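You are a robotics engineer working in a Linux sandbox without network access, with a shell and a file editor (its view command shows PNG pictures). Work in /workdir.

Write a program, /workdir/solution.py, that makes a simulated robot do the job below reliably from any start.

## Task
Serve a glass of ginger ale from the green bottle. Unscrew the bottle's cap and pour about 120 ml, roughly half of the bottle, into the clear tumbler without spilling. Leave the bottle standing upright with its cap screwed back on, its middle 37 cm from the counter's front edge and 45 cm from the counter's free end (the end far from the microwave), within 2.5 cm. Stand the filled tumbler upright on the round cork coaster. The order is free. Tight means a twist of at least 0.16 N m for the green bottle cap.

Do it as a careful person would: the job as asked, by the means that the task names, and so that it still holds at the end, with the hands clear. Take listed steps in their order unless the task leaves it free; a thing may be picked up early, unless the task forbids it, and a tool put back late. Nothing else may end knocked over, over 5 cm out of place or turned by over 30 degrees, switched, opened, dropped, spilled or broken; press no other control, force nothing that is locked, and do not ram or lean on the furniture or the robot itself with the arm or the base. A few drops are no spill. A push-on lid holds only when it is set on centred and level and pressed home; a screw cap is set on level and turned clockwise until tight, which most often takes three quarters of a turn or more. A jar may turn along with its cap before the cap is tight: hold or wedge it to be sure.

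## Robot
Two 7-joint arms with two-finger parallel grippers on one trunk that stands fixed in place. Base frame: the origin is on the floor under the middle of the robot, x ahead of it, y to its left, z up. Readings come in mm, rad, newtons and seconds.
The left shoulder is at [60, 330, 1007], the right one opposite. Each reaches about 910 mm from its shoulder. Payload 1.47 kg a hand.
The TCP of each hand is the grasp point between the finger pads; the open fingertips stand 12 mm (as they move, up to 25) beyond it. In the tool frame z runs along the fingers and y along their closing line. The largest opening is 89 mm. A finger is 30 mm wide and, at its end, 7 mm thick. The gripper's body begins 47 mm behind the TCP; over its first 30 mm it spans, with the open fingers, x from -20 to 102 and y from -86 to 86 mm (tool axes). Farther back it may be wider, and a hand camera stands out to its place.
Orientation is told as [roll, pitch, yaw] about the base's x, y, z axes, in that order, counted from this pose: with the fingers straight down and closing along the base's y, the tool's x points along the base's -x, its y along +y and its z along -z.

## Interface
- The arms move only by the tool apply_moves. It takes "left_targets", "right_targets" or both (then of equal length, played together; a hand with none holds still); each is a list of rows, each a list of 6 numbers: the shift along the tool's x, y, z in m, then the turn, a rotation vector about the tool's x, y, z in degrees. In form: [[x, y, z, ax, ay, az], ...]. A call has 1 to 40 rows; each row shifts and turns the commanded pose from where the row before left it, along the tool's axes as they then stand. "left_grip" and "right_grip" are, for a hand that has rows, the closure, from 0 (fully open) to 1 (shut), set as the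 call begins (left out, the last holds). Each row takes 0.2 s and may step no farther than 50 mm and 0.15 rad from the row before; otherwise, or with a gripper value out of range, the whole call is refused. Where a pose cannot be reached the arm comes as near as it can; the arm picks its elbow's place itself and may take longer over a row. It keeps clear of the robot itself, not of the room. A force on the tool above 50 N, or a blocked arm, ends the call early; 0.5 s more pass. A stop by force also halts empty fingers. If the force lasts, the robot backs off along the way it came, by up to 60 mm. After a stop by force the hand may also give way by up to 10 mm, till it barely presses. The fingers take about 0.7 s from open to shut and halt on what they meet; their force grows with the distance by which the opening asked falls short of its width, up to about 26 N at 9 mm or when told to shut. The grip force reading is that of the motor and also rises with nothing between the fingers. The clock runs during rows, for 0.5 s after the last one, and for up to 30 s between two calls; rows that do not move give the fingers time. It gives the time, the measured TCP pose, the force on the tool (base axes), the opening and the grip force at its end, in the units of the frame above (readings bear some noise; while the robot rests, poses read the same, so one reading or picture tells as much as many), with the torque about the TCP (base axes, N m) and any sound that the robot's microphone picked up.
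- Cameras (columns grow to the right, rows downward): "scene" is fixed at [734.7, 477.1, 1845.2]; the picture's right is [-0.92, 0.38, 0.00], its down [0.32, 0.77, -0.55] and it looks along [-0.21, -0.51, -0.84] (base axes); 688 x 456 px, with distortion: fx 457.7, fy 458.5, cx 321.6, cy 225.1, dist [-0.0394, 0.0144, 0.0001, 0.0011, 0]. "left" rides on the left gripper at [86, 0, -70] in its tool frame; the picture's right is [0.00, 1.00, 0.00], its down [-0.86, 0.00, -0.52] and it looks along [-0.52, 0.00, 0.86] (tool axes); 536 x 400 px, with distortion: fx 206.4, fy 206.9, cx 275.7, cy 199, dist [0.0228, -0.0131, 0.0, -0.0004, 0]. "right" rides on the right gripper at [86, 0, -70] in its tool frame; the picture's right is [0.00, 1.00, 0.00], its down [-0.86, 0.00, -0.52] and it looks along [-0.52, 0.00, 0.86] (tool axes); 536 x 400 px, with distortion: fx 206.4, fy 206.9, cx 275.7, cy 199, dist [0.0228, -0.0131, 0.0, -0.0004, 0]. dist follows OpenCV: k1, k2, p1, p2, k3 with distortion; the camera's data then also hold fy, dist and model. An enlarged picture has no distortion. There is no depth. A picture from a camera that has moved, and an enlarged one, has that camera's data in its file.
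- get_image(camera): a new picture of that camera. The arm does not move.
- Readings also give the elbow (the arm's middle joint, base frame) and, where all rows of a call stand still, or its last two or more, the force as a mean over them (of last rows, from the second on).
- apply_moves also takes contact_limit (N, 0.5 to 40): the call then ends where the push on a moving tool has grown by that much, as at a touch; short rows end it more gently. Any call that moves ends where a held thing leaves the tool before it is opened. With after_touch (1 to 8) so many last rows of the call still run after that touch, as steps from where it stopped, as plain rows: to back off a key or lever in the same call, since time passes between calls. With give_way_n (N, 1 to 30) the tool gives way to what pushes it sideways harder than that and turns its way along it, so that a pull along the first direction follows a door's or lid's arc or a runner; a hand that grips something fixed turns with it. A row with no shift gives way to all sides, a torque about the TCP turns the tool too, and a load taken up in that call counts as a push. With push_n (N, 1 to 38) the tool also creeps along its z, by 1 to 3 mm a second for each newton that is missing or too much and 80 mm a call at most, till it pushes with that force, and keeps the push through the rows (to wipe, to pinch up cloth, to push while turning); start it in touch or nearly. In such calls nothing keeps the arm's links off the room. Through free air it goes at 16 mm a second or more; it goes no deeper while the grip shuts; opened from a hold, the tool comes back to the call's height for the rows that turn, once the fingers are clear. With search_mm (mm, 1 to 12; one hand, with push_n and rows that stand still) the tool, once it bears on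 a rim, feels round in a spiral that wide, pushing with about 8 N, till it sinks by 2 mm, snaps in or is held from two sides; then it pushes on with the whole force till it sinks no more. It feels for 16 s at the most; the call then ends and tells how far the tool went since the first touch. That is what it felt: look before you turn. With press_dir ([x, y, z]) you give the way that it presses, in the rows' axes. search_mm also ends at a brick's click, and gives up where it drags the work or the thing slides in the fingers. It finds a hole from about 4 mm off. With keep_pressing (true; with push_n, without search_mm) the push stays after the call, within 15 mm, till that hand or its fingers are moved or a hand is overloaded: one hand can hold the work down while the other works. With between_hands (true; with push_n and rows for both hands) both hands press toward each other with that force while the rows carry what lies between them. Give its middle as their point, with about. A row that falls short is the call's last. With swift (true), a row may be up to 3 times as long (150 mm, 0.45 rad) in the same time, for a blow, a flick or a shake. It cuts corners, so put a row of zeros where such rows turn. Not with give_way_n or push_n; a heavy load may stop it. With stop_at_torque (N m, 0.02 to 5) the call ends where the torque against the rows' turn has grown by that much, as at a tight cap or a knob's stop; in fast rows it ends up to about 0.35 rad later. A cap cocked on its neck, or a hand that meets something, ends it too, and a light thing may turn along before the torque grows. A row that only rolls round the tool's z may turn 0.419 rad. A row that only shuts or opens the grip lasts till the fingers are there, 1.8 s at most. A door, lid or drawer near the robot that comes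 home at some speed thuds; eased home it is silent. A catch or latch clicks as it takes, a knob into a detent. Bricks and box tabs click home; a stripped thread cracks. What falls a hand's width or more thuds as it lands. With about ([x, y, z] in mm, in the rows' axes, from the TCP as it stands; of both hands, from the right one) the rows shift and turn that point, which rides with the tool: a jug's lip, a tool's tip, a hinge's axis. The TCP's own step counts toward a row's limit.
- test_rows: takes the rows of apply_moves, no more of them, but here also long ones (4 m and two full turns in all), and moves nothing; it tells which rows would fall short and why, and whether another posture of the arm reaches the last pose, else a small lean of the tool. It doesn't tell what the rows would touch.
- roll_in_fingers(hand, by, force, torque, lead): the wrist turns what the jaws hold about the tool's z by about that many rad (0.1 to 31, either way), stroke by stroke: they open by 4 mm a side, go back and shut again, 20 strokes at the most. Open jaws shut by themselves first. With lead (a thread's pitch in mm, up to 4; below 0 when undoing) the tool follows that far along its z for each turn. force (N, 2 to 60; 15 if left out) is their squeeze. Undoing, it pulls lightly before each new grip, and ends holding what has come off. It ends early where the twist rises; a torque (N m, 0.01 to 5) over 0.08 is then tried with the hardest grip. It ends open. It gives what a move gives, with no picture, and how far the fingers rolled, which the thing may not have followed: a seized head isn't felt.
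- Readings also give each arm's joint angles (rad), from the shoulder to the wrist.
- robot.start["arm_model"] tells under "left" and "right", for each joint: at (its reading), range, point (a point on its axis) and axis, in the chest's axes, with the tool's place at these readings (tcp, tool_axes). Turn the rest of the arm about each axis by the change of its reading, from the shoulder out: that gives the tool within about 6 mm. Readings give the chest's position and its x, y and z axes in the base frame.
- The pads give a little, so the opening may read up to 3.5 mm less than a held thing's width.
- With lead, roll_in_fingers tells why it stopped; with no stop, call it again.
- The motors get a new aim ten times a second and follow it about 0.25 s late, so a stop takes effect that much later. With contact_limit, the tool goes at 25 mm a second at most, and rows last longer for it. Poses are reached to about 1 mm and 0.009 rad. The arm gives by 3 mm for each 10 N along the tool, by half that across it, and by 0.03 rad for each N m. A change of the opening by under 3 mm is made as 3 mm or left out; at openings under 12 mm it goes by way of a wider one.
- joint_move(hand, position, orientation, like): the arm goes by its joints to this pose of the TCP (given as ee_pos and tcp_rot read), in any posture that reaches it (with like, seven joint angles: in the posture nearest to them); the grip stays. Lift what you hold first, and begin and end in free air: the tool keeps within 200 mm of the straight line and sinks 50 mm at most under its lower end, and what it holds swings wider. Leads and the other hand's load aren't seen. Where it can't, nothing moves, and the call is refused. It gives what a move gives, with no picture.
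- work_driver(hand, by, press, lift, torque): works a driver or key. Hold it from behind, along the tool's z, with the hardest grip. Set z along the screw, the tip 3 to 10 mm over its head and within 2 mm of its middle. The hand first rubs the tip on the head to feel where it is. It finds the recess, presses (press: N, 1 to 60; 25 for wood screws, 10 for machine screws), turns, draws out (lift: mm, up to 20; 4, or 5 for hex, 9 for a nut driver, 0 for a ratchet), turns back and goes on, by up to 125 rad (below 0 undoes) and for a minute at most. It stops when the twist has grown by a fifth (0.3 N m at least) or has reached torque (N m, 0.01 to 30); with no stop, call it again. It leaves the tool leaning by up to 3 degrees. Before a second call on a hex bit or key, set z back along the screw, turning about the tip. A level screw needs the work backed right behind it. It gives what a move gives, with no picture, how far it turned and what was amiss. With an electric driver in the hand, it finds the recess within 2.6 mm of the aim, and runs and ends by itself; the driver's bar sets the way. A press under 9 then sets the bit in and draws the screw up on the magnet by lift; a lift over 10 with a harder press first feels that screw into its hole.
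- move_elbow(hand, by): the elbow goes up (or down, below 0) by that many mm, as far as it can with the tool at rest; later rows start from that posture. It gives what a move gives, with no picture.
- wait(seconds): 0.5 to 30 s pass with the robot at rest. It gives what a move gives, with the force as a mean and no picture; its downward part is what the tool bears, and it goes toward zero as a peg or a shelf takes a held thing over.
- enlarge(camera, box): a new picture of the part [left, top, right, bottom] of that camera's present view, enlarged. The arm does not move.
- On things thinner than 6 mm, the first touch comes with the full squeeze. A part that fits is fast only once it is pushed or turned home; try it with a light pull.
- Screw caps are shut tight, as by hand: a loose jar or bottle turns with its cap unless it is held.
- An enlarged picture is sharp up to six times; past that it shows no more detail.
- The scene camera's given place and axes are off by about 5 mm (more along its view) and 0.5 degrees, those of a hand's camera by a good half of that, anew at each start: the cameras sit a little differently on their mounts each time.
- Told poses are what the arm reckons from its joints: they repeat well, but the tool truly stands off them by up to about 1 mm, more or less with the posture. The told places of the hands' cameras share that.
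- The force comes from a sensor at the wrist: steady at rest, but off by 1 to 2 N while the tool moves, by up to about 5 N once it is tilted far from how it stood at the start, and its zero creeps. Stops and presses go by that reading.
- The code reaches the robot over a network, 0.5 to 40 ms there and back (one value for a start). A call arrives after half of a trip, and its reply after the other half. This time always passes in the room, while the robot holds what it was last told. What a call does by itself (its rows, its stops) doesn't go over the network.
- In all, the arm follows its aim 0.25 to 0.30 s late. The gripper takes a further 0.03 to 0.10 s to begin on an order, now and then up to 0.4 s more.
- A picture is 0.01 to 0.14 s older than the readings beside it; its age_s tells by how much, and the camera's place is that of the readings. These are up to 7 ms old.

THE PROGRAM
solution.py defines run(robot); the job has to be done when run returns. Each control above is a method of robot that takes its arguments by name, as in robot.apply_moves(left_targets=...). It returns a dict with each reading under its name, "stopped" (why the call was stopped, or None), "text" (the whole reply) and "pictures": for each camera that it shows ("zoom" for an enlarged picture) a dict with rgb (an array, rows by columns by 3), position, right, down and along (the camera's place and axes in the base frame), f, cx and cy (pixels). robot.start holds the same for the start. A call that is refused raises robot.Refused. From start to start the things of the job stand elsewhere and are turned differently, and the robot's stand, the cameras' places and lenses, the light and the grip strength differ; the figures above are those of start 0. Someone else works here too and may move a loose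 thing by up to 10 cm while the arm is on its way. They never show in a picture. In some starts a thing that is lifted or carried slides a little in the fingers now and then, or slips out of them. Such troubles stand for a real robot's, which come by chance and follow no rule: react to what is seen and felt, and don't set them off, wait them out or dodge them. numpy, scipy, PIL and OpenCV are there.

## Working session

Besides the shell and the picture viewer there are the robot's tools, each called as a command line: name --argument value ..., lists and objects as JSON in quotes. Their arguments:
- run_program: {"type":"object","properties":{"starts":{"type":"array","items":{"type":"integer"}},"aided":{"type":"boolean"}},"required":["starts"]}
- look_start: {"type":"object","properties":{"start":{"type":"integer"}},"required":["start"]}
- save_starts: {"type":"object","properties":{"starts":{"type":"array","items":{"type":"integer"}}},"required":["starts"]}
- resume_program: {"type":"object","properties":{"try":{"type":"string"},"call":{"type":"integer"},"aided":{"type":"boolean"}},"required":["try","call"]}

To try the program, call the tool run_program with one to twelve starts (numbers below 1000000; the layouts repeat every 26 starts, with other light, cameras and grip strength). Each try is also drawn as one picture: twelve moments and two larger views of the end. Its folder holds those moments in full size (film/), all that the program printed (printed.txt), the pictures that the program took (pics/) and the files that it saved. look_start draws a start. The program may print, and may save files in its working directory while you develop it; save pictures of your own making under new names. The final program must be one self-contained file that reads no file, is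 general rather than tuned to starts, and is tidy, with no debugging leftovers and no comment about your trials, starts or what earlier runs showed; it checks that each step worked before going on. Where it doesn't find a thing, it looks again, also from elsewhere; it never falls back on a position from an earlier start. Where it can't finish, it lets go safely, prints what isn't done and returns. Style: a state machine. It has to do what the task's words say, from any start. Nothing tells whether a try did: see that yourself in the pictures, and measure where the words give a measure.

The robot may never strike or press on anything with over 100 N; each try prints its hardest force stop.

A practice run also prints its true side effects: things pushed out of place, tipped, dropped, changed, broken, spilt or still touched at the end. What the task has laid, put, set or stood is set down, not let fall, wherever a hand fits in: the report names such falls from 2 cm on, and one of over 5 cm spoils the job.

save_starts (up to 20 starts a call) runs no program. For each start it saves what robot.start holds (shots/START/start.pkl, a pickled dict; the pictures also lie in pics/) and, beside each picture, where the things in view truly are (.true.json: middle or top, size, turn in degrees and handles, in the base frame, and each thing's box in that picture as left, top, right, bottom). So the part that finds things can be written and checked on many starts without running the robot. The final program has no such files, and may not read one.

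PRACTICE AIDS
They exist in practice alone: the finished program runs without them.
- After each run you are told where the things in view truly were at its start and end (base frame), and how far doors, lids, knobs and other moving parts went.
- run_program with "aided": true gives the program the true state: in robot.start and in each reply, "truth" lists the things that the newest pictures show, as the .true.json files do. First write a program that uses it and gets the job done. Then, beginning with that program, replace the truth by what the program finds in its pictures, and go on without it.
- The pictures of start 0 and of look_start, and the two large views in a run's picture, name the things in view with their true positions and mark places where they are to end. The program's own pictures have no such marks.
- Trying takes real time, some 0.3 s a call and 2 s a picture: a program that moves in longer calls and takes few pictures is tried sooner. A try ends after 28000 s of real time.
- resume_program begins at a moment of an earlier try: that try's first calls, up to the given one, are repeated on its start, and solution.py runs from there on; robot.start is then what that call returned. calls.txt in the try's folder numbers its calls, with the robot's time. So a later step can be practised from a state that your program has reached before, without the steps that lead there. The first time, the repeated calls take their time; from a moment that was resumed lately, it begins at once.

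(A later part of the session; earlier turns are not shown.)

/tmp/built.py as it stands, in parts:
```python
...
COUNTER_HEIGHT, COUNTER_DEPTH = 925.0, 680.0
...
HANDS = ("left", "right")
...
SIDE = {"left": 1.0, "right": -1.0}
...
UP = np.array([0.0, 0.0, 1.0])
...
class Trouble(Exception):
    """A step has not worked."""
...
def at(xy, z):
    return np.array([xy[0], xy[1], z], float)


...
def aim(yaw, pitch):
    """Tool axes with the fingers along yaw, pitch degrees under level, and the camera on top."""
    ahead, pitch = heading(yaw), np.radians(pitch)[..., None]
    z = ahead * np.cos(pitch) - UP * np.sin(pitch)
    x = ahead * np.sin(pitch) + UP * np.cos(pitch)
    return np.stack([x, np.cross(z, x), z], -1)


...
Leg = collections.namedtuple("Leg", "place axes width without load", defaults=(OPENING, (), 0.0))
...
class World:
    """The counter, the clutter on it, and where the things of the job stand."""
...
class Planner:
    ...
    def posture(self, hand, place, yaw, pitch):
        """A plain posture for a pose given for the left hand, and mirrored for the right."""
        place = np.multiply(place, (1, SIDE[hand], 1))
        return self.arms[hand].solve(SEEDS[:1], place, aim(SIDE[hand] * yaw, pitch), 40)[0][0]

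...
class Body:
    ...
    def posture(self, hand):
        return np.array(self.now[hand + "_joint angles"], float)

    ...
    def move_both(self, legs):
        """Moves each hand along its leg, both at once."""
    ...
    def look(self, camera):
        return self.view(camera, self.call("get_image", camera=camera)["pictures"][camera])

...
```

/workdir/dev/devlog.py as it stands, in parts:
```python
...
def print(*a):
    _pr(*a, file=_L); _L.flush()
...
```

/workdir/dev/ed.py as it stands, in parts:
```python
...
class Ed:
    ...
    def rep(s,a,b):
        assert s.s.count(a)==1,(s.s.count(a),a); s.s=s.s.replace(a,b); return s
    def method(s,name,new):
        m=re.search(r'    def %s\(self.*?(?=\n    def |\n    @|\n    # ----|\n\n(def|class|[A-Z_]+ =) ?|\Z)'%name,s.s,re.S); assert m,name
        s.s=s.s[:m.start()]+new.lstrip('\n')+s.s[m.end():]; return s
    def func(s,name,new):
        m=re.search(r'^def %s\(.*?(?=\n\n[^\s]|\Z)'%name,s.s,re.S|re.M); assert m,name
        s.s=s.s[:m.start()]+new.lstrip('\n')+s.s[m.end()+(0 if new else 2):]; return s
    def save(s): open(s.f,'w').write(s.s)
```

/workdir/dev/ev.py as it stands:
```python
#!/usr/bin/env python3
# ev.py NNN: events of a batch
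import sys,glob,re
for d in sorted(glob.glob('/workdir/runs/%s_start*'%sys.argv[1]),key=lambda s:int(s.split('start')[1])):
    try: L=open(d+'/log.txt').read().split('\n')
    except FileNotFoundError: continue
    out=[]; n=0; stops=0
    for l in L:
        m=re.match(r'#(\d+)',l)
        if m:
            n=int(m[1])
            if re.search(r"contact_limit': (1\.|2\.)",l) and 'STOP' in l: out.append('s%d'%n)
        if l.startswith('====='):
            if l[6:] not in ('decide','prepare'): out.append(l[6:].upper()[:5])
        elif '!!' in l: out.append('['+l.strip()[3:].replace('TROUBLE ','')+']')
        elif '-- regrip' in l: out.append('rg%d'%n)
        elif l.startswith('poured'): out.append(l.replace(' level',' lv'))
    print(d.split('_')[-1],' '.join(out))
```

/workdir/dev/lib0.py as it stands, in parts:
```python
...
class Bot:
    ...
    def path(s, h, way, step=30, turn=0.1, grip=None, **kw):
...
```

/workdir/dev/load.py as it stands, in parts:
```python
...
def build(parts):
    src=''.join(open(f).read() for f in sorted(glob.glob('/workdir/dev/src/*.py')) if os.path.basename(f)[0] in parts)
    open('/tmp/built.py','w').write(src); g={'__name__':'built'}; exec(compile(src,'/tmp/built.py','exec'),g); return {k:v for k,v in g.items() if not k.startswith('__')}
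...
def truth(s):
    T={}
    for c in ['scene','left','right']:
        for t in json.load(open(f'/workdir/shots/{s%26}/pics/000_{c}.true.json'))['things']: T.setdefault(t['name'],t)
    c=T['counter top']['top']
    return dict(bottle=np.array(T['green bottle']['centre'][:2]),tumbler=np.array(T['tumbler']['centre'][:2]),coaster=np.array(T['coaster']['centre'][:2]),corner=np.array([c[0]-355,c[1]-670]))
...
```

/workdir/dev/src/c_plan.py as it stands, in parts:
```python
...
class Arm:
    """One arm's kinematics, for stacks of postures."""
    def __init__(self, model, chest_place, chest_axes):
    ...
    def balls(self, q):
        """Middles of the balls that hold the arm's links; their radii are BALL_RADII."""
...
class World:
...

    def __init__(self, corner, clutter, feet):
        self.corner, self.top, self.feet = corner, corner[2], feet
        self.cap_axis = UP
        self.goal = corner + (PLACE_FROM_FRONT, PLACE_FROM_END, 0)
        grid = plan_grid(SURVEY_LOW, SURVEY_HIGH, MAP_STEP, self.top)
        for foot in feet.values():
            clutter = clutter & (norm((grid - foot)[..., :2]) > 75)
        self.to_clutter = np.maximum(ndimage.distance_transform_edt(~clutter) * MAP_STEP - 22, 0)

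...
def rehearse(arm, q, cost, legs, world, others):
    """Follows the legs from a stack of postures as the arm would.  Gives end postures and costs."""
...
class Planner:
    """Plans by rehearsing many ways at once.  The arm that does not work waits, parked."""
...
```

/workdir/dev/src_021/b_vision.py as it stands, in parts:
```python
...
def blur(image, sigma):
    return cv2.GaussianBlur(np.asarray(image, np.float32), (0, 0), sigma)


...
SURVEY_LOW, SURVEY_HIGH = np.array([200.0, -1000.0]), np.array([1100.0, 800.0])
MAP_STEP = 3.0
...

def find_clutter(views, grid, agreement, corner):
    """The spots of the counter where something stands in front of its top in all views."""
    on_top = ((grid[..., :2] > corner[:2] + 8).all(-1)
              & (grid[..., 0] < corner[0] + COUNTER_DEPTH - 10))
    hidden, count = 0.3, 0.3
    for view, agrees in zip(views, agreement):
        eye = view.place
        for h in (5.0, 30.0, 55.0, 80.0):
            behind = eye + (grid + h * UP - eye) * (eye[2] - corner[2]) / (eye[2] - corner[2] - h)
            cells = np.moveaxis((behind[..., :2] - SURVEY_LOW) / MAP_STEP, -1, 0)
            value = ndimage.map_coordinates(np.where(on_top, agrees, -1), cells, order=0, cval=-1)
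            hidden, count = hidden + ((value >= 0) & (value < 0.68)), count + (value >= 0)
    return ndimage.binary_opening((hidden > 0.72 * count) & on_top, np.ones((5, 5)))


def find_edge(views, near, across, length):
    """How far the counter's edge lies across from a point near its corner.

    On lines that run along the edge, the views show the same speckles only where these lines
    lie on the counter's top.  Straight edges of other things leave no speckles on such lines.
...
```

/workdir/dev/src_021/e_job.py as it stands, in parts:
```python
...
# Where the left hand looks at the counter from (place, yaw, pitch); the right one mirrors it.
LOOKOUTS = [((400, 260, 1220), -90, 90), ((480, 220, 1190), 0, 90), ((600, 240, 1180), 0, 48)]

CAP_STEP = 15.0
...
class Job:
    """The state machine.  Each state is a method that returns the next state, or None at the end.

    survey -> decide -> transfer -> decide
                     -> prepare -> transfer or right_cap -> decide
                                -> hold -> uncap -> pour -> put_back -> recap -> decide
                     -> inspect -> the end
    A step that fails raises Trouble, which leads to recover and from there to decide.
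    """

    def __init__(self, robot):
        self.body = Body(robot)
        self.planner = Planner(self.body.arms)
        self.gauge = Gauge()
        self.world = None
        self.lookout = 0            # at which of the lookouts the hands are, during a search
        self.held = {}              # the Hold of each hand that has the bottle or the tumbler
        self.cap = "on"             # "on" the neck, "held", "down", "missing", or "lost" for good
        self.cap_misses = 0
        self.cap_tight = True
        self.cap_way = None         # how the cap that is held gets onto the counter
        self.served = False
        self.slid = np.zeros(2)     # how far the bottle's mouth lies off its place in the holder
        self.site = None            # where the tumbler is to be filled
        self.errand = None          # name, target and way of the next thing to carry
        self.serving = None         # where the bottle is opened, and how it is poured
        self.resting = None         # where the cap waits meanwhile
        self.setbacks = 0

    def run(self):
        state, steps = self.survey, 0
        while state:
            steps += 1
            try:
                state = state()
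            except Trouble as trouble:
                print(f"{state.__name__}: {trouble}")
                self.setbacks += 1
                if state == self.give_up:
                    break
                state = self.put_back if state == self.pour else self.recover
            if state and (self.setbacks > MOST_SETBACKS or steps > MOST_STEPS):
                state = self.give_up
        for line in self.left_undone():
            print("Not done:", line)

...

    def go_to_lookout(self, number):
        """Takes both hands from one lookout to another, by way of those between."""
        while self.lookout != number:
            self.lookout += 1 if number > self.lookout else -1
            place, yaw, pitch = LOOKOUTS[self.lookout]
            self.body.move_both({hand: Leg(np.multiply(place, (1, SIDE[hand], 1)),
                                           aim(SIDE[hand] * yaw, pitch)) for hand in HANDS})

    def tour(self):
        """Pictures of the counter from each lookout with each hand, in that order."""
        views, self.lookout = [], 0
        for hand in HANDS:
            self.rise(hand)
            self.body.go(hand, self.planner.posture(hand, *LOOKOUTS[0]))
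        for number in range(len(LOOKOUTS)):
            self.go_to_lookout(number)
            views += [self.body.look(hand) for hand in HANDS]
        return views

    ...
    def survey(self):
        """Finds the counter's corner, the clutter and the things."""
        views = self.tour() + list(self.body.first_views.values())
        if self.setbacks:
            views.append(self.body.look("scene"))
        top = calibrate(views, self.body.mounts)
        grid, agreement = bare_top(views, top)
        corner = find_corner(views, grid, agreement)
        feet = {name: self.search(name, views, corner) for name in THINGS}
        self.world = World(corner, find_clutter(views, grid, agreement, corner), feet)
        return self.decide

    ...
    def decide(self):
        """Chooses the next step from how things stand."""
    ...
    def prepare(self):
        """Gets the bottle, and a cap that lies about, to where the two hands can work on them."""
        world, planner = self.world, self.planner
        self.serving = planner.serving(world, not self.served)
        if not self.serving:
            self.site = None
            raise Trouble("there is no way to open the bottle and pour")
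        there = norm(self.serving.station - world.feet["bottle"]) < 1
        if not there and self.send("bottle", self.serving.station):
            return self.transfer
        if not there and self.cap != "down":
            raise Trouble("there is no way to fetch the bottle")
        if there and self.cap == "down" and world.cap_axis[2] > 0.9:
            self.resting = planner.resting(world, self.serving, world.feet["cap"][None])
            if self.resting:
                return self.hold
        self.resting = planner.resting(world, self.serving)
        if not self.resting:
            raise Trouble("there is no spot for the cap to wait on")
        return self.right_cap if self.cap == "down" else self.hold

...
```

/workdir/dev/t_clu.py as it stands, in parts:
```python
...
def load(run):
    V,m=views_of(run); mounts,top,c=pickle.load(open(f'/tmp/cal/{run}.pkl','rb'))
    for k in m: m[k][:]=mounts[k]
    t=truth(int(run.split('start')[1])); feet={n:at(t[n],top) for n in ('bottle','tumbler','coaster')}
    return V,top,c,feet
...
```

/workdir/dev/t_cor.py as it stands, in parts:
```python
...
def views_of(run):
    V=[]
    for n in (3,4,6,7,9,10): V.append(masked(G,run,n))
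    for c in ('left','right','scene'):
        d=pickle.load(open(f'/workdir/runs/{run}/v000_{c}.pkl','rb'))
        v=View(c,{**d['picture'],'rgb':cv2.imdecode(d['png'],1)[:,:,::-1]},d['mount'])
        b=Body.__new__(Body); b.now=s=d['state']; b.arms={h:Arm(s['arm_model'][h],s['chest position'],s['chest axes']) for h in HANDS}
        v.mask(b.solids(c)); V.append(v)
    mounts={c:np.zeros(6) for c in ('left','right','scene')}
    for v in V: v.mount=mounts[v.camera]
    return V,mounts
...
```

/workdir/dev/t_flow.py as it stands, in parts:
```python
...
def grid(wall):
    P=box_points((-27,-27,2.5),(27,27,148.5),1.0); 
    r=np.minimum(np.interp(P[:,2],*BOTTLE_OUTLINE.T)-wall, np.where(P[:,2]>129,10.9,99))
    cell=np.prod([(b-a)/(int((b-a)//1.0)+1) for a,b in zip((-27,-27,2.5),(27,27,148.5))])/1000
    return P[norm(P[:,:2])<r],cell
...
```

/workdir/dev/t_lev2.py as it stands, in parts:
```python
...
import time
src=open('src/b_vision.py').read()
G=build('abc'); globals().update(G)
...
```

View /workdir/my/a.png

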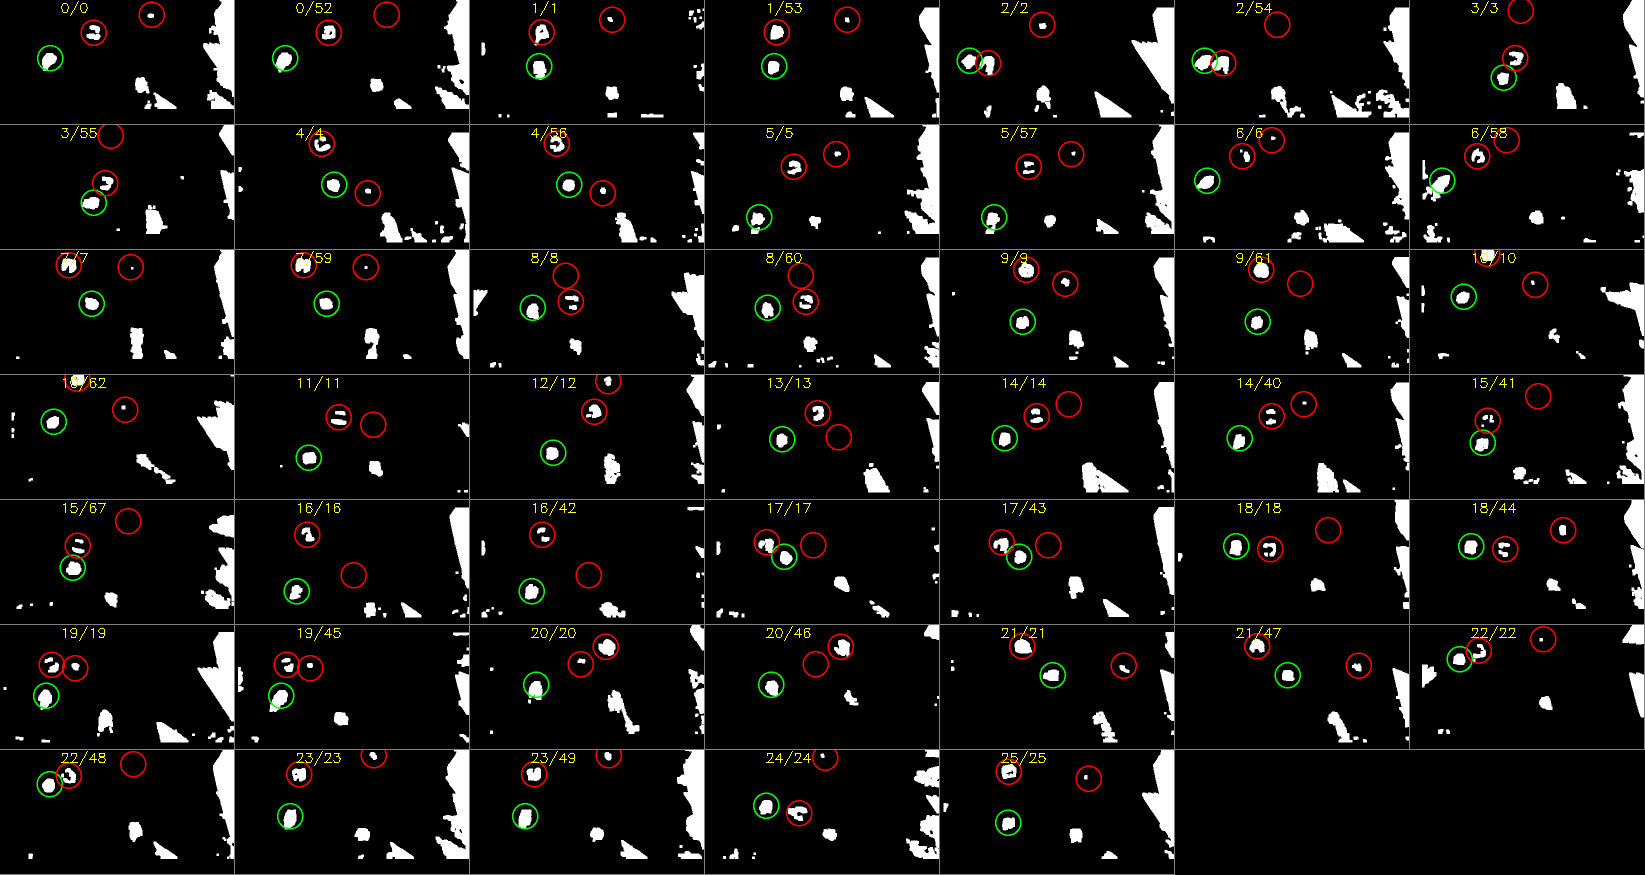

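View /workdir/my/b.png

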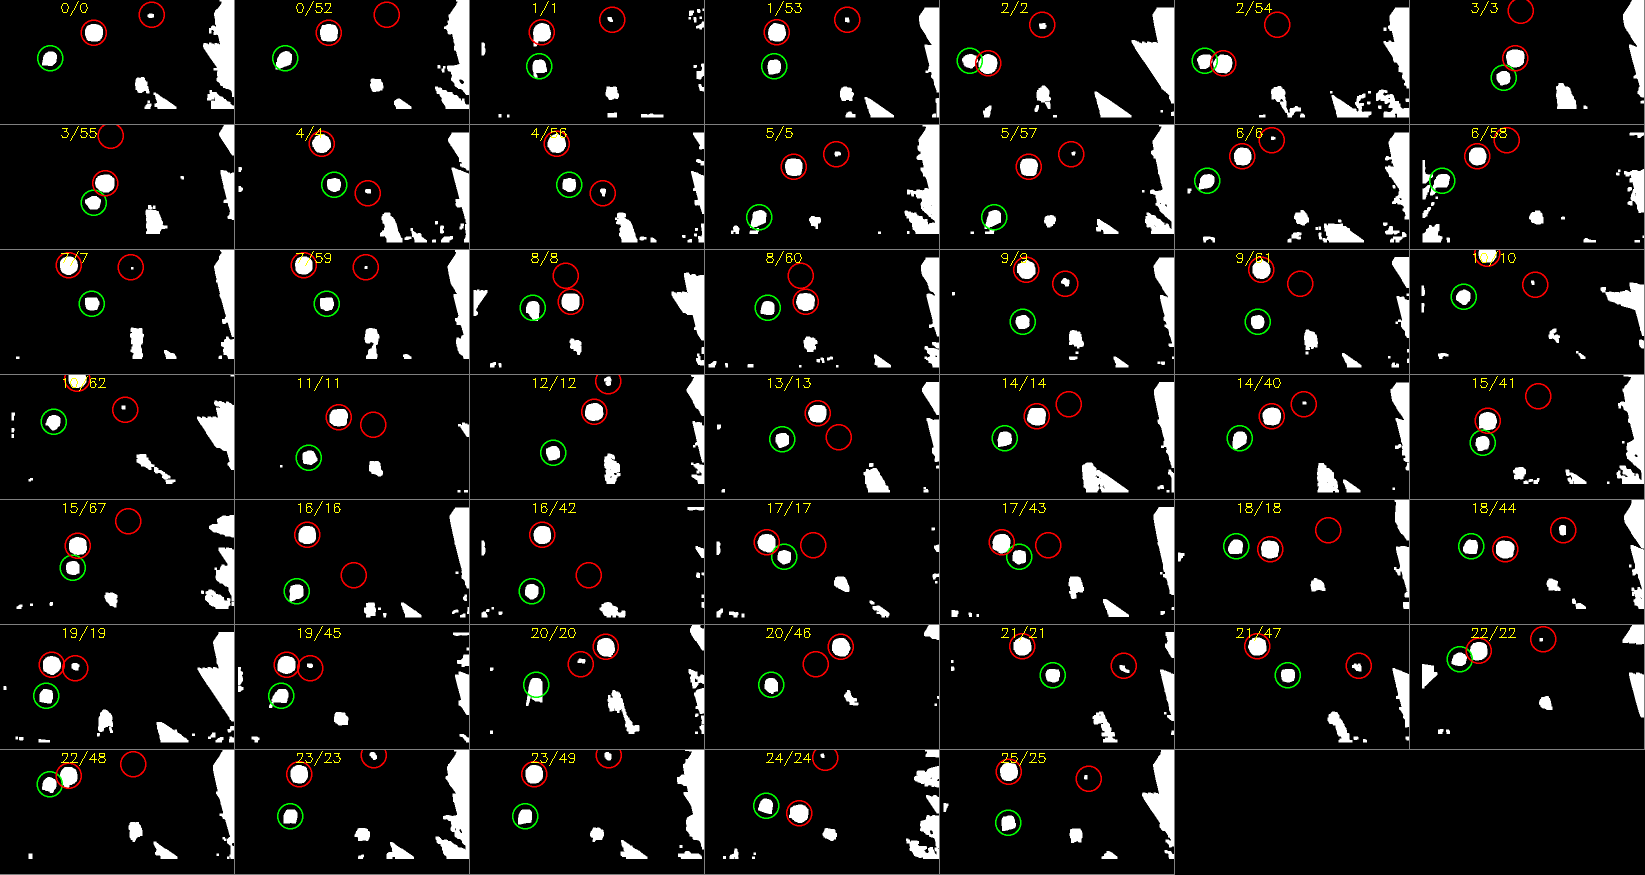

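```bash
cd /workdir/dev; cat > /tmp/e.py <<'E'
import sys; sys.path.insert(0,'/workdir/dev')
from ed import Ed
Ed('src/b_vision.py').func('find_clutter','''def find_clutter(views, grid, agreement, corner):
    """The spots of the counter where something stands in front of its top in nearly all views.

    Far or blurred views agree less, so each spot is judged against what is usual round it.
    """
    on_top = ((grid[..., :2] > corner[:2] + 8).all(-1)
              & (grid[..., 0] < corner[0] + COUNTER_DEPTH - 10))
    hidden, count = 0.3, 0.3
    for view, agrees in zip(views, agreement):
        eye, seen = view.place, on_top & (agrees >= 0)
        usual = blur(seen * agrees ** 3, 20) / (blur(seen * agrees ** 2, 20) + 1e-6)
        covered = np.where(seen, agrees < np.clip(0.85 * usual, 0.45, 0.72), -1)
        for h in (5.0, 30.0, 55.0, 80.0):
            behind = eye + (grid + h * UP - eye) * (eye[2] - corner[2]) / (eye[2] - corner[2] - h)
            cells = np.moveaxis((behind[..., :2] - SURVEY_LOW) / MAP_STEP, -1, 0)
            value = ndimage.map_coordinates(covered, cells, order=0, cval=-1)
            hidden, count = hidden + (value > 0), count + (value >= 0)
    return ndimage.binary_opening((hidden > 0.72 * count) & on_top, np.ones((5, 5)))
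''').save()
e=Ed('src/e_job.py')
e.rep('''LOOKOUTS = [((400, 260, 1220), -90, 90), ((480, 220, 1190), 0, 90), ((600, 240, 1180), 0, 48)]
''','''# After a setback these places are shifted, so that another look is a look from elsewhere.
LOOKOUTS = [((400, 260, 1220), -90, 90), ((480, 220, 1190), 0, 90), ((600, 240, 1180), 0, 48),
            ((590, 420, 1190), 10, 48)]
SHIFTS = np.array([(0, 0, 0), (-30, 50, -15), (25, -25, 30)])
''')
e.method('go_to_lookout','''    def lookout_pose(self):
        place, yaw, pitch = LOOKOUTS[self.lookout]
        return place + SHIFTS[self.setbacks % len(SHIFTS)], yaw, pitch

    def go_to_lookout(self, number):
        """Takes both hands from one lookout to another, by way of those between."""
        while self.lookout != number:
            self.lookout += 1 if number > self.lookout else -1
            place, yaw, pitch = self.lookout_pose()
            self.body.move_both({hand: Leg(place * (1, SIDE[hand], 1), aim(SIDE[hand] * yaw, pitch))
                                 for hand in HANDS})
''')
e.rep('self.planner.posture(hand, *LOOKOUTS[0])','self.planner.posture(hand, *self.lookout_pose())')
e.rep('''        views = self.tour() + list(self.body.first_views.values())
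        if self.setbacks:
            views.append(self.body.look("scene"))
''','''        views = self.tour()
        views += [self.body.look("scene")] if self.setbacks else self.body.first_views.values()
''')
e.rep('''        self.world = World(corner, find_clutter(views, grid, agreement, corner), feet)
''','''        if self.cap == "down":
            feet["cap"] = self.world.feet["cap"]
        self.world = World(corner, find_clutter(views, grid, agreement, corner), feet)
        self.site = None
''')
e.rep('''                state = self.put_back if state == self.pour else self.recover
''','''                state = {self.pour: self.put_back, self.decide: self.survey,
                         self.prepare: self.survey}.get(state, self.recover)
''')
e.rep('''    A step that fails raises Trouble, which leads to recover and from there to decide.
''','''    A step that fails raises Trouble, which leads to recover and from there to decide.  Where no
    plan is found, the counter is surveyed again.
''')
e.rep('''            self.site = None
            raise Trouble("there is no way to open the bottle and pour")''','''            raise Trouble("there is no way to open the bottle and pour")''')
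e.save()
E
python3 /tmp/e.py; grep -n "cap_axis" src/*.py; cat t_dry.py | head -90
```

```text
src/c_plan.py:100:        self.cap_axis = UP
src/c_plan.py:467:        foot, axis, best = world.feet["cap"], world.cap_axis, None
src/e_job.py:229:        world.feet["cap"], world.cap_axis = cap_attitude(view, foot, world.cap_axis)
src/e_job.py:436:        body, world, thought = self.body, self.world, self.world.cap_axis
src/e_job.py:440:        foot, axis = world.feet["cap"], world.cap_axis
src/e_job.py:469:        self.cap, self.world.feet["cap"], self.world.cap_axis = "down", spot, axis
src/e_job.py:569:        if there and self.cap == "down" and world.cap_axis[2] > 0.9:
src/e_job.py:606:        legs = [pinch_leg(self.world.feet["cap"], self.world.cap_axis, yaw, way.first, way.over)]
# dry run of the job's decisions on perturbed layouts
from t_plan import *
G=build('abcde'); globals().update(G)
def dry(s,seed,shake):
    rng=np.random.default_rng(seed*100+s)
    st=pickle.load(open(f'../shots/{s}/start.pkl','rb'))
    arms={h:Arm(st['arm_model'][h],st['chest position'],st['chest axes']) for h in HANDS}
    w0=setup(s)[1]; w=World.__new__(World); vars(w).update(vars(w0))
    w.corner=w.corner+np.r_[rng.normal(3,1),rng.normal(1,2),0]; w.goal=w.corner+(370,450,0)
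    j=Job.__new__(Job); j.__dict__.update(planner=Planner(arms),gauge=Gauge(),world=w,held={},cap='on',cap_tight=True,served=False,site=None,errand=None,serving=None,resting=None,setbacks=0)
    out=[]
    def nudge(name):
        for _ in range(200):
            f=w.feet[name]*(1,1,0)+925*UP+rng.uniform(40,100)*heading(rng.uniform(0,360.))
            r=EXTENTS[name][0]
            if min(w.clearance(f,(name,)),w.inside(f)+15)>r+15 and (name=='coaster' or norm(f-w.feet['coaster'])>r+60): 
                w.feet[name]=f; out.append('*%s%s'%(name[0],f[:2].round().astype(int).tolist())); return
    who=rng.choice(THINGS); when=rng.choice([0,0,1,2,3])
    state=j.decide; n=0
    while state!=j.inspect:
        nm=state.__name__
        if nm in('transfer','hold'):
            if shake and n==when and not (who=='coaster' and j.in_place('tumbler')): nudge(who); n+=1; state=j.decide; continue
            n+=1
            if n>12: out.append('!!!! loop'); break
        if nm=='transfer':
            name,t,way=j.errand; w.feet[name]=t+np.r_[rng.normal(0,1.5,2),0]; out.append('%s%s%.0f'%(name[0].upper(),way.hand[0],way.cost)); state=j.decide
        elif nm=='hold':
            r=j.resting; out.append('S%.0f R%.0f%s'%(j.serving.cost,r.cost,'~' if norm(np.cross(unit(r.way[1].place-r.way[0].place),r.way[2].place-r.way[0].place))>5 else '')); j.served=True; state=j.decide
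        else:
            try: state=state()
            except Trouble as e:
                out.append('[%s]'%e); j.setbacks+=1; state=j.decide
                for k in THINGS: w.feet[k]=w.feet[k]+np.r_[rng.normal(0,.5,2),0]
                if j.setbacks>2: out.append('!!!! %s'%{k:v.round().tolist() for k,v in w.feet.items()}); break
    return out
if __name__=='__main__':
    seed,shake=int(sys.argv[1]),int(sys.argv[2])
    for s in [int(a) for a in sys.argv[3:]] or range(26):
        t=time.time(); print(seed,s,*dry(s,seed,shake),'%.0fs'%(time.time()-t),flush=True)
```

```bash
cd /workdir/dev; cat > /tmp/e.py <<'E'
import sys; sys.path.insert(0,'/workdir/dev')
from ed import Ed
e=Ed('src/c_plan.py')
e.rep('''    def __init__(self, corner, clutter, feet):
        self.corner, self.top, self.feet = corner, corner[2], feet
        self.cap_axis = UP
''','''    def __init__(self, corner, clutter, feet, cap_axis):
        self.corner, self.top, self.feet, self.cap_axis = corner, corner[2], feet, cap_axis
''').save()
e=Ed('src/e_job.py')
e.rep('''        if self.cap == "down":
            feet["cap"] = self.world.feet["cap"]
        self.world = World(corner, find_clutter(views, grid, agreement, corner), feet)
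''','''        cap_axis = UP
        if self.cap == "down":
            feet["cap"], cap_axis = self.world.feet["cap"], self.world.cap_axis
        self.world = World(corner, find_clutter(views, grid, agreement, corner), feet, cap_axis)
''').save()
E
python3 /tmp/e.py; grep -n "World(" *.py | head; sed -i 's/for n in (3,4,6,7,9,10): V/for n in (3,4,6,7,9,10,12,13)[:8 if run>="022" else 6]: V/' t_cor.py
cat > /tmp/t.py <<'E'
import sys; sys.path.insert(0,'/workdir/dev')
from load import *
G=build('abcde'); globals().update(G)
for s in (0,6,13):
  st=pickle.load(open(f'/workdir/shots/{s}/start.pkl','rb'))
  arms={h:Arm(st['arm_model'][h],st['chest position'],st['chest axes']) for h in HANDS}; P=Planner(arms)
  t=truth(s); w=World(at(t['corner'],925),np.zeros((300,600),bool)|(np.arange(600)>585),{'coaster':np.zeros(3)},UP)
  for sh in SHIFTS:
    q=P.posture('left',LOOKOUTS[0][0]+sh,*LOOKOUTS[0][1:])[None]; out=[]
    for pl,y,p in LOOKOUTS[1:]:
        oth=arms['left'].balls(q)[0]*(1,-1,1)
        q,c=rehearse(arms['left'],q,0.,[Leg(pl+sh,aim(y,p))],w,oth); out.append(c[0])
    print(s,sh,np.round(out,1),q)
E
python3 /tmp/t.py; ./mk.sh src/*.py devlog.py
```

```text
t_plan.py:18:    w=World(at(T['corner'],925),cl,{k:at(T[k],925) for k in ['bottle','tumbler','coaster']})
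0 [0 0 0] [0. 0. 0.] [[ 0.32 -0.32 -0.41  2.02 -0.25  0.69  0.18]]
0 [-30  50 -15] [0. 0. 0.] [[ 0.23 -0.4  -0.45  2.12 -0.2   0.65  0.04]]
0 [ 25 -25  30] [0.4 0.  0. ] [[ 0.42 -0.24 -0.46  1.86 -0.26  0.77  0.23]]
6 [0 0 0] [0. 0. 0.] [[ 0.32 -0.32 -0.41  2.03 -0.25  0.69  0.18]]
6 [-30  50 -15] [0. 0. 0.] [[ 0.23 -0.4  -0.45  2.12 -0.2   0.65  0.04]]
6 [ 25 -25  30] [0.4 0.  0. ] [[ 0.42 -0.24 -0.46  1.86 -0.26  0.77  0.23]]
13 [0 0 0] [0. 0. 0.] [[ 0.32 -0.32 -0.41  2.02 -0.25  0.69  0.18]]
13 [-30  50 -15] [0. 0. 0.] [[ 0.23 -0.4  -0.45  2.12 -0.2   0.65  0.04]]
13 [ 25 -25  30] [0.4 0.  0. ] [[ 0.42 -0.24 -0.46  1.86 -0.26  0.77  0.23]]
ok
```

run_program --starts '[58,40,47,42,55,62,59,61,22,8,63,64]' --aided true

```text
start 58: the program ran to its end; ended at 681 s after 408 calls; force stops 0; side effects: none; picture: runs/022_start58/film.png
truly, at the start (base frame, mm): green bottle middle [684.0, -417.0, 999.0], turned -129.0 degrees; tumbler middle [538.0, -206.0, 971.0], turned 46.0 degrees; counter top top [735.0, 120.0, 925.0], turned 0.0 degrees; coaster middle [440.0, -31.0, 928.0], turned -160.0 degrees
truly, at the end (base frame, mm): green bottle middle [756.0, -98.0, 999.0], turned -69.0 degrees; tumbler middle [438.0, -29.0, 977.0], turned 23.0 degrees; counter top top [735.0, 120.0, 925.0], turned 0.0 degrees; coaster middle [440.0, -31.0, 928.0], turned -160.0 degrees; soup can lid middle [550.0, 854.0, 1027.0], turned -10.0 degrees
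truly, parts that move: top counter drawer slides from 0 (shut) to 400 (open) mm: 0 at the start, 0 to 0 on the way, 0 at the end; second counter drawer slides from 0 (shut) to 400 (open) mm: 0 at the start, 0 to 0 on the way, 0 at the end; soup can ring pull turns from 0 (shut) to 90 (open) degrees: -0 at the start, -0 to -0 on the way, -0 at the end
poured 121.1 level 105.75 V0 225.4
end t=681 real=2903 calls=408 setbacks=7 []

start 40: the program ran to its end; ended at 509 s after 274 calls; force stops 0; side effects: none; picture: runs/022_start40/film.png
truly, at the start (base frame, mm): green bottle middle [729.0, -221.0, 999.0], turned -73.0 degrees; tumbler middle [597.0, -29.0, 971.0], turned -50.0 degrees; counter top top [735.0, 120.0, 925.0], turned 0.0 degrees; coaster middle [524.0, 162.0, 928.0], turned 24.0 degrees
truly, at the end (base frame, mm): green bottle middle [754.0, -98.0, 999.0], turned -78.0 degrees; tumbler middle [524.0, 160.0, 977.0], turned -36.0 degrees; counter top top [735.0, 120.0, 925.0], turned 0.0 degrees; coaster middle [524.0, 162.0, 928.0], turned 24.0 degrees; pill bottle cap middle [900.0, 280.0, 1044.0], turned 0.0 degrees
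truly, parts that move: top counter drawer slides from 0 (shut) to 400 (open) mm: 0 at the start, 0 to 0 on the way, 0 at the end; second counter drawer slides from 0 (shut) to 400 (open) mm: 0 at the start, 0 to 0 on the way, 0 at the end; soup can ring pull turns from 0 (shut) to 90 (open) degrees: -0 at the start, -0 to -0 on the way, -0 at the end
poured 120.8 level 105.5 V0 224.2
end t=509 real=1995 calls=274 setbacks=2 []

start 47: the program ran to its end; ended at 489 s after 228 calls; force stops 0; side effects: none; picture: runs/022_start47/film.png
truly, at the start (base frame, mm): green bottle middle [651.0, 67.0, 999.0], turned -3.0 degrees; tumbler middle [478.0, -116.0, 971.0], turned 119.0 degrees; counter top top [735.0, 120.0, 925.0], turned 0.0 degrees; coaster middle [594.0, 491.0, 928.0], turned -81.0 degrees
truly, at the end (base frame, mm): green bottle middle [755.0, -100.0, 999.0], turned -21.0 degrees; tumbler middle [595.0, 489.0, 977.0], turned 121.0 degrees; counter top top [735.0, 120.0, 925.0], turned 0.0 degrees; coaster middle [594.0, 491.0, 928.0], turned -81.0 degrees
truly, parts that move: top counter drawer slides from 0 (shut) to 400 (open) mm: 0 at the start, 0 to 0 on the way, 0 at the end
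poured 120.8 level 105.25 V0 224.9
end t=488 real=2140 calls=228 setbacks=0 []

start 42: the program ran to its end; ended at 469 s after 200 calls; force stops 0; side effects: none; picture: runs/022_start42/film.png
truly, at the start (base frame, mm): green bottle middle [897.0, -240.0, 999.0], turned -35.0 degrees; tumbler middle [559.0, -178.0, 971.0], turned -104.0 degrees; counter top top [735.0, 120.0, 925.0], turned 0.0 degrees; coaster middle [801.0, 101.0, 928.0], turned 24.0 degrees
truly, at the end (base frame, mm): green bottle middle [755.0, -96.0, 999.0], turned 8.0 degrees; tumbler middle [803.0, 100.0, 977.0], turned -106.0 degrees; counter top top [735.0, 120.0, 925.0], turned 0.0 degrees; coaster middle [801.0, 101.0, 928.0], turned 24.0 degrees; soup can lid middle [550.0, 854.0, 1027.0], turned -10.0 degrees
truly, parts that move: top counter drawer slides from 0 (shut) to 400 (open) mm: 0 at the start, 0 to 0 on the way, 0 at the end; soup can ring pull turns from 0 (shut) to 90 (open) degrees: -0 at the start, -0 to -0 on the way, -0 at the end
poured 120.8 level 104.75 V0 223.8
end t=468 real=1820 calls=200 setbacks=0 []

start 55: the program ran to its end; ended at 474 s after 212 calls; force stops 0; side effects: none; picture: runs/022_start55/film.png
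truly, at the start (base frame, mm): green bottle middle [815.0, -49.0, 999.0], turned 84.0 degrees; tumbler middle [698.0, 22.0, 971.0], turned 124.0 degrees; counter top top [685.0, 370.0, 925.0], turned 0.0 degrees; coaster middle [413.0, 54.0, 928.0], turned 38.0 degrees
truly, at the end (base frame, mm): green bottle middle [705.0, 149.0, 999.0], turned 139.0 degrees; tumbler middle [415.0, 53.0, 977.0], turned 113.0 degrees; counter top top [685.0, 370.0, 925.0], turned 0.0 degrees; coaster middle [413.0, 54.0, 928.0], turned 37.0 degrees
poured 121.4 level 105.0 V0 223.6
end t=474 real=1887 calls=212 setbacks=0 []

start 62: the program ran to its end; ended at 478 s after 223 calls; force stops 0; side effects: none; picture: runs/022_start62/film.png
truly, at the start (base frame, mm): green bottle middle [629.0, -288.0, 999.0], turned 142.0 degrees; tumbler middle [373.0, -148.0, 971.0], turned 62.0 degrees; counter top top [685.0, 120.0, 925.0], turned 0.0 degrees; coaster middle [559.0, 141.0, 928.0], turned 60.0 degrees; green bottle cap middle [629.0, -288.0, 1070.0], turned 142.0 degrees
truly, at the end (base frame, mm): green bottle middle [703.0, -101.0, 999.0], turned 162.0 degrees; tumbler middle [559.0, 140.0, 977.0], turned 70.0 degrees; counter top top [685.0, 120.0, 925.0], turned 0.0 degrees; coaster middle [559.0, 141.0, 928.0], turned 60.0 degrees; soup can lid middle [500.0, 854.0, 1027.0], turned -10.0 degrees; soup can middle [500.0, 854.0, 976.0], turned -10.0 degrees
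truly, parts that move: top counter drawer slides from 0 (shut) to 400 (open) mm: 0 at the start, 0 to 0 on the way, 0 at the end; second counter drawer slides from 0 (shut) to 400 (open) mm: 0 at the start, 0 to 0 on the way, 0 at the end
poured 121.2 level 105.25 V0 222.9
end t=477 real=1898 calls=223 setbacks=1 []

start 59: the program ran to its end; ended at 469 s after 215 calls; force stops 0; side effects: none; picture: runs/022_start59/film.png
truly, at the start (base frame, mm): green bottle middle [671.0, -59.0, 999.0], turned 52.0 degrees; tumbler middle [441.0, -198.0, 971.0], turned -77.0 degrees; counter top top [685.0, 70.0, 925.0], turned 0.0 degrees; coaster middle [453.0, 173.0, 928.0], turned 143.0 degrees; green bottle cap middle [671.0, -59.0, 1070.0], turned 52.0 degrees
truly, at the end (base frame, mm): green bottle middle [704.0, -148.0, 999.0], turned 57.0 degrees; tumbler middle [453.0, 170.0, 977.0], turned -69.0 degrees; counter top top [685.0, 70.0, 925.0], turned 0.0 degrees; coaster middle [453.0, 173.0, 928.0], turned 143.0 degrees; soup can lid middle [500.0, 804.0, 1027.0], turned -10.0 degrees; soup can middle [500.0, 804.0, 976.0], turned -10.0 degrees
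truly, parts that move: soup can ring pull turns from 0 (shut) to 90 (open) degrees: -0 at the start, -0 to -0 on the way, -0 at the end
poured 120.9 level 105.25 V0 222.9
end t=468 real=1908 calls=215 setbacks=1 []

start 61: the program ran to its end; ended at 452 s after 222 calls; force stops 0; side effects: none; picture: runs/022_start61/film.png
truly, at the start (base frame, mm): green bottle middle [780.0, -115.0, 999.0], turned 47.0 degrees; tumbler middle [468.0, -92.0, 971.0], turned 154.0 degrees; counter top top [735.0, 120.0, 925.0], turned 0.0 degrees; coaster middle [552.0, 142.0, 928.0], turned -106.0 degrees
truly, at the end (base frame, mm): green bottle middle [753.0, -99.0, 999.0], turned 54.0 degrees; tumbler middle [551.0, 141.0, 977.0], turned 149.0 degrees; counter top top [735.0, 120.0, 925.0], turned 0.0 degrees; coaster middle [552.0, 142.0, 928.0], turned -106.0 degrees
truly, parts that move: top counter drawer slides from 0 (shut) to 400 (open) mm: 0 at the start, 0 to 0 on the way, 0 at the end
poured 120.3 level 105.5 V0 223.4
end t=452 real=1750 calls=222 setbacks=0 []

start 22: the program ran to its end; ended at 521 s after 242 calls; force stops 0; side effects: none; picture: runs/022_start22/film.png
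truly, at the start (base frame, mm): green bottle middle [555.0, -312.0, 999.0], turned 29.0 degrees; tumbler middle [505.0, -199.0, 971.0], turned -82.0 degrees; counter top top [685.0, 120.0, 925.0], turned 0.0 degrees; coaster middle [436.0, 189.0, 928.0], turned -1.0 degrees; green bottle cap middle [555.0, -312.0, 1070.0], turned 29.0 degrees; pill bottle cap middle [810.0, 200.0, 1044.0], turned 0.0 degrees
truly, at the end (base frame, mm): green bottle middle [704.0, -97.0, 999.0], turned 2.0 degrees; tumbler middle [436.0, 187.0, 977.0], turned -82.0 degrees; counter top top [685.0, 120.0, 925.0], turned 0.0 degrees; coaster middle [436.0, 189.0, 928.0], turned -2.0 degrees; soup can lid middle [500.0, 854.0, 1027.0], turned -10.0 degrees; soup can middle [500.0, 854.0, 976.0], turned -10.0 degrees
poured 120.6 level 104.0 V0 221.8
end t=521 real=2277 calls=242 setbacks=0 []

start 8: the program ran to its end; ended at 507 s after 230 calls; force stops 0; side effects: none; picture: runs/022_start8/film.png
truly, at the start (base frame, mm): green bottle middle [697.0, -233.0, 999.0], turned 129.0 degrees; tumbler middle [659.0, -7.0, 971.0], turned -21.0 degrees; counter top top [735.0, 70.0, 925.0], turned 0.0 degrees; coaster middle [504.0, -36.0, 928.0], turned 78.0 degrees; green bottle cap middle [697.0, -233.0, 1070.0], turned 129.0 degrees
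truly, at the end (base frame, mm): green bottle middle [754.0, -150.0, 999.0], turned 140.0 degrees; tumbler middle [505.0, -34.0, 977.0], turned -18.0 degrees; counter top top [735.0, 70.0, 925.0], turned 0.0 degrees; coaster middle [504.0, -36.0, 928.0], turned 78.0 degrees; soup can ring pull middle [549.0, 796.0, 1029.0], turned to -0.0 degrees (shut 0.0, open 90.0); soup can lid middle [550.0, 804.0, 1027.0], turned -10.0 degrees; soup can middle [550.0, 804.0, 976.0], turned -10.0 degrees
truly, parts that move: top counter drawer slides from 0 (shut) to 400 (open) mm: 0 at the start, 0 to 0 on the way, 0 at the end; second counter drawer slides from 0 (shut) to 400 (open) mm: 0 at the start, 0 to 0 on the way, 0 at the end; soup can ring pull turns from 0 (shut) to 90 (open) degrees: -0 at the start, -0 to -0 on the way, -0 at the end
poured 120.5 level 105.25 V0 224.5
end t=507 real=2149 calls=230 setbacks=0 []

start 63: the program ran to its end; ended at 462 s after 205 calls; force stops 0; side effects: none; picture: runs/022_start63/film.png
truly, at the start (base frame, mm): green bottle middle [845.0, -167.0, 999.0], turned -23.0 degrees; tumbler middle [604.0, 12.0, 971.0], turned -10.0 degrees; counter top top [735.0, 320.0, 925.0], turned 0.0 degrees; coaster middle [648.0, 219.0, 928.0], turned -2.0 degrees
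truly, at the end (base frame, mm): green bottle middle [755.0, 101.0, 999.0], turned -18.0 degrees; tumbler middle [648.0, 218.0, 977.0], turned -21.0 degrees; counter top top [735.0, 320.0, 925.0], turned 0.0 degrees; coaster middle [648.0, 219.0, 928.0], turned -2.0 degrees
poured 121.2 level 105.0 V0 224.5
end t=462 real=1824 calls=205 setbacks=0 []

start 64: the program ran to its end; ended at 469 s after 217 calls; force stops 0; side effects: none; picture: runs/022_start64/film.png
truly, at the start (base frame, mm): green bottle middle [816.0, -112.0, 999.0], turned -55.0 degrees; tumbler middle [570.0, 135.0, 971.0], turned -92.0 degrees; counter top top [685.0, 70.0, 925.0], turned 0.0 degrees; coaster middle [386.0, 220.0, 928.0], turned 173.0 degrees
truly, at the end (base frame, mm): green bottle middle [705.0, -149.0, 999.0], turned -24.0 degrees; tumbler middle [386.0, 220.0, 977.0], turned -86.0 degrees; counter top top [685.0, 70.0, 925.0], turned 0.0 degrees; coaster middle [386.0, 220.0, 928.0], turned 173.0 degrees; green bottle cap middle [705.0, -149.0, 1070.0], turned -114.0 degrees; pill bottle cap middle [850.0, 239.0, 1044.0], turned 0.0 degrees; pill bottle middle [850.0, 239.0, 986.0], turned 0.0 degrees; second counter drawer middle [553.0, 330.0, 773.0], slid to 0.0 (shut 0.0, open 400.0); juice bottle cap middle [786.0, 803.0, 1094.0], turned -4.0 degrees; top counter drawer middle [553.0, -270.0, 773.0], slid to 0.0 (shut 0.0, open 400.0)
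truly, parts that move: top counter drawer slides from 0 (shut) to 400 (open) mm: 0 at the start, 0 to 0 on the way, 0 at the end; second counter drawer slides from 0 (shut) to 400 (open) mm: 0 at the start, 0 to 0 on the way, 0 at the end
poured 120.4 level 105.25 V0 188.0
end t=466 real=1938 calls=217 setbacks=0 []
```

```bash
cd /workdir/dev; ./ev.py 022; grep -n "weigh\|level" ../runs/022_start64/log.txt | cut -c1-200; python3 t_fill.py 022
```

```text
start8 SURVE TRANS TRANS HOLD UNCAP s92 POUR poured 120.5 lv 105.25 V0 224.5 PUT_B rg131 RECAP TRANS TRANS INSPE
start22 SURVE TRANS TRANS rg55 s69 HOLD UNCAP s99 POUR poured 120.6 lv 104.0 V0 221.8 PUT_B rg140 RECAP TRANS TRANS s226 INSPE
start40 SURVE TRANS TRANS HOLD UNCAP s97 POUR poured 120.8 lv 105.5 V0 224.2 PUT_B rg138 RECAP TRANS [#185 transfer the tumbler has moved by 18 mm] RECOV TRANS [#206 transfer the tumbler has moved by 16 mm] RECOV TRANS INSPE
start42 SURVE TRANS TRANS HOLD UNCAP s96 POUR poured 120.8 lv 104.75 V0 223.8 PUT_B rg137 RECAP TRANS INSPE
start47 SURVE TRANS TRANS HOLD UNCAP s88 POUR poured 120.8 lv 105.25 V0 224.9 PUT_B rg129 RECAP TRANS TRANS INSPE
start55 SURVE TRANS HOLD UNCAP s61 POUR s74 s80 poured 121.4 lv 105.0 V0 223.6 PUT_B s106 s108 rg111 RECAP TRANS TRANS INSPE
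start58 SURVE TRANS s32 rg33 TRANS [#58 transfer the bottle does not show where it stood] RECOV TRANS [#82 transfer the bottle does not show where it stood] RECOV TRANS [#126 transfer the bottle does not show where it stood] RECOV HOLD UNCAP s153 POUR poured 121.1 lv 105.75 V0 225.4 PUT_B rg194 RECAP TRANS s243 TRANS [#278 transfer the tumbler has moved by 27 mm] RECOV TRANS [#298 transfer the tumbler has moved by 24 mm] RECOV TRANS [#319 transfer the tumbler has moved by 31 mm] RECOV TRANS [#339 transfer the tumbler has moved by 20 mm] RECOV TRANS s364 rg367 s380 s382 rg385 INSPE
start59 SURVE TRANS [#22 transfer the tumbler has moved by 91 mm] RECOV TRANS TRANS HOLD UNCAP s108 POUR poured 120.9 lv 105.25 V0 222.9 PUT_B rg150 RECAP TRANS INSPE
start61 SURVE TRANS TRANS HOLD UNCAP s96 POUR s113 poured 120.3 lv 105.5 V0 223.4 PUT_B s138 s140 rg143 RECAP TRANS s195 s197 rg198 INSPE
start62 SURVE TRANS TRANS [#64 transfer the tumbler has moved by 16 mm] RECOV TRANS HOLD UNCAP s118 POUR poured 121.2 lv 105.25 V0 222.9 PUT_B rg159 RECAP TRANS INSPE
start63 SURVE TRANS TRANS HOLD UNCAP s95 POUR poured 121.2 lv 105.0 V0 224.5 PUT_B rg136 RECAP TRANS INSPE
start64 SURVE TRANS HOLD UNCAP s61 POUR poured 120.4 lv 105.25 V0 188.0 PUT_B rg105 RECAP TRANS TRANS INSPE
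44:      level 105.25
155:      weigh tilt 77.1 N 3.39 poured 11.0 V0 222.0 full_at inf
157:      weigh tilt 77.1 N 3.47 poured 9.8 V0 191.1 full_at inf
159:      weigh tilt 77.1 N 3.42 poured 4.8 V0 172.0 full_at inf
163:      weigh tilt 82.6 N 3.01 poured 14.3 V0 172.0 full_at inf
165:      weigh tilt 82.6 N 2.89 poured 28.1 V0 182.5 full_at inf
167:      weigh tilt 82.6 N 2.82 poured 38.8 V0 188.4 full_at inf
171:      weigh tilt 86.2 N 2.60 poured 55.6 V0 188.4 full_at inf
173:      weigh tilt 86.2 N 2.52 poured 65.9 V0 187.2 full_at inf
175:      weigh tilt 86.2 N 2.43 poured 73.1 V0 187.6 full_at inf
179:      weigh tilt 90.5 N 2.59 poured 90.9 V0 187.6 full_at 226.4
181:      weigh tilt 90.5 N 2.44 poured 102.5 V0 187.9 full_at 226.3
183:      weigh tilt 90.5 N 2.37 poured 110.5 V0 188.0 full_at 226.2
190:poured 120.4 level 105.25 V0 188.0
```

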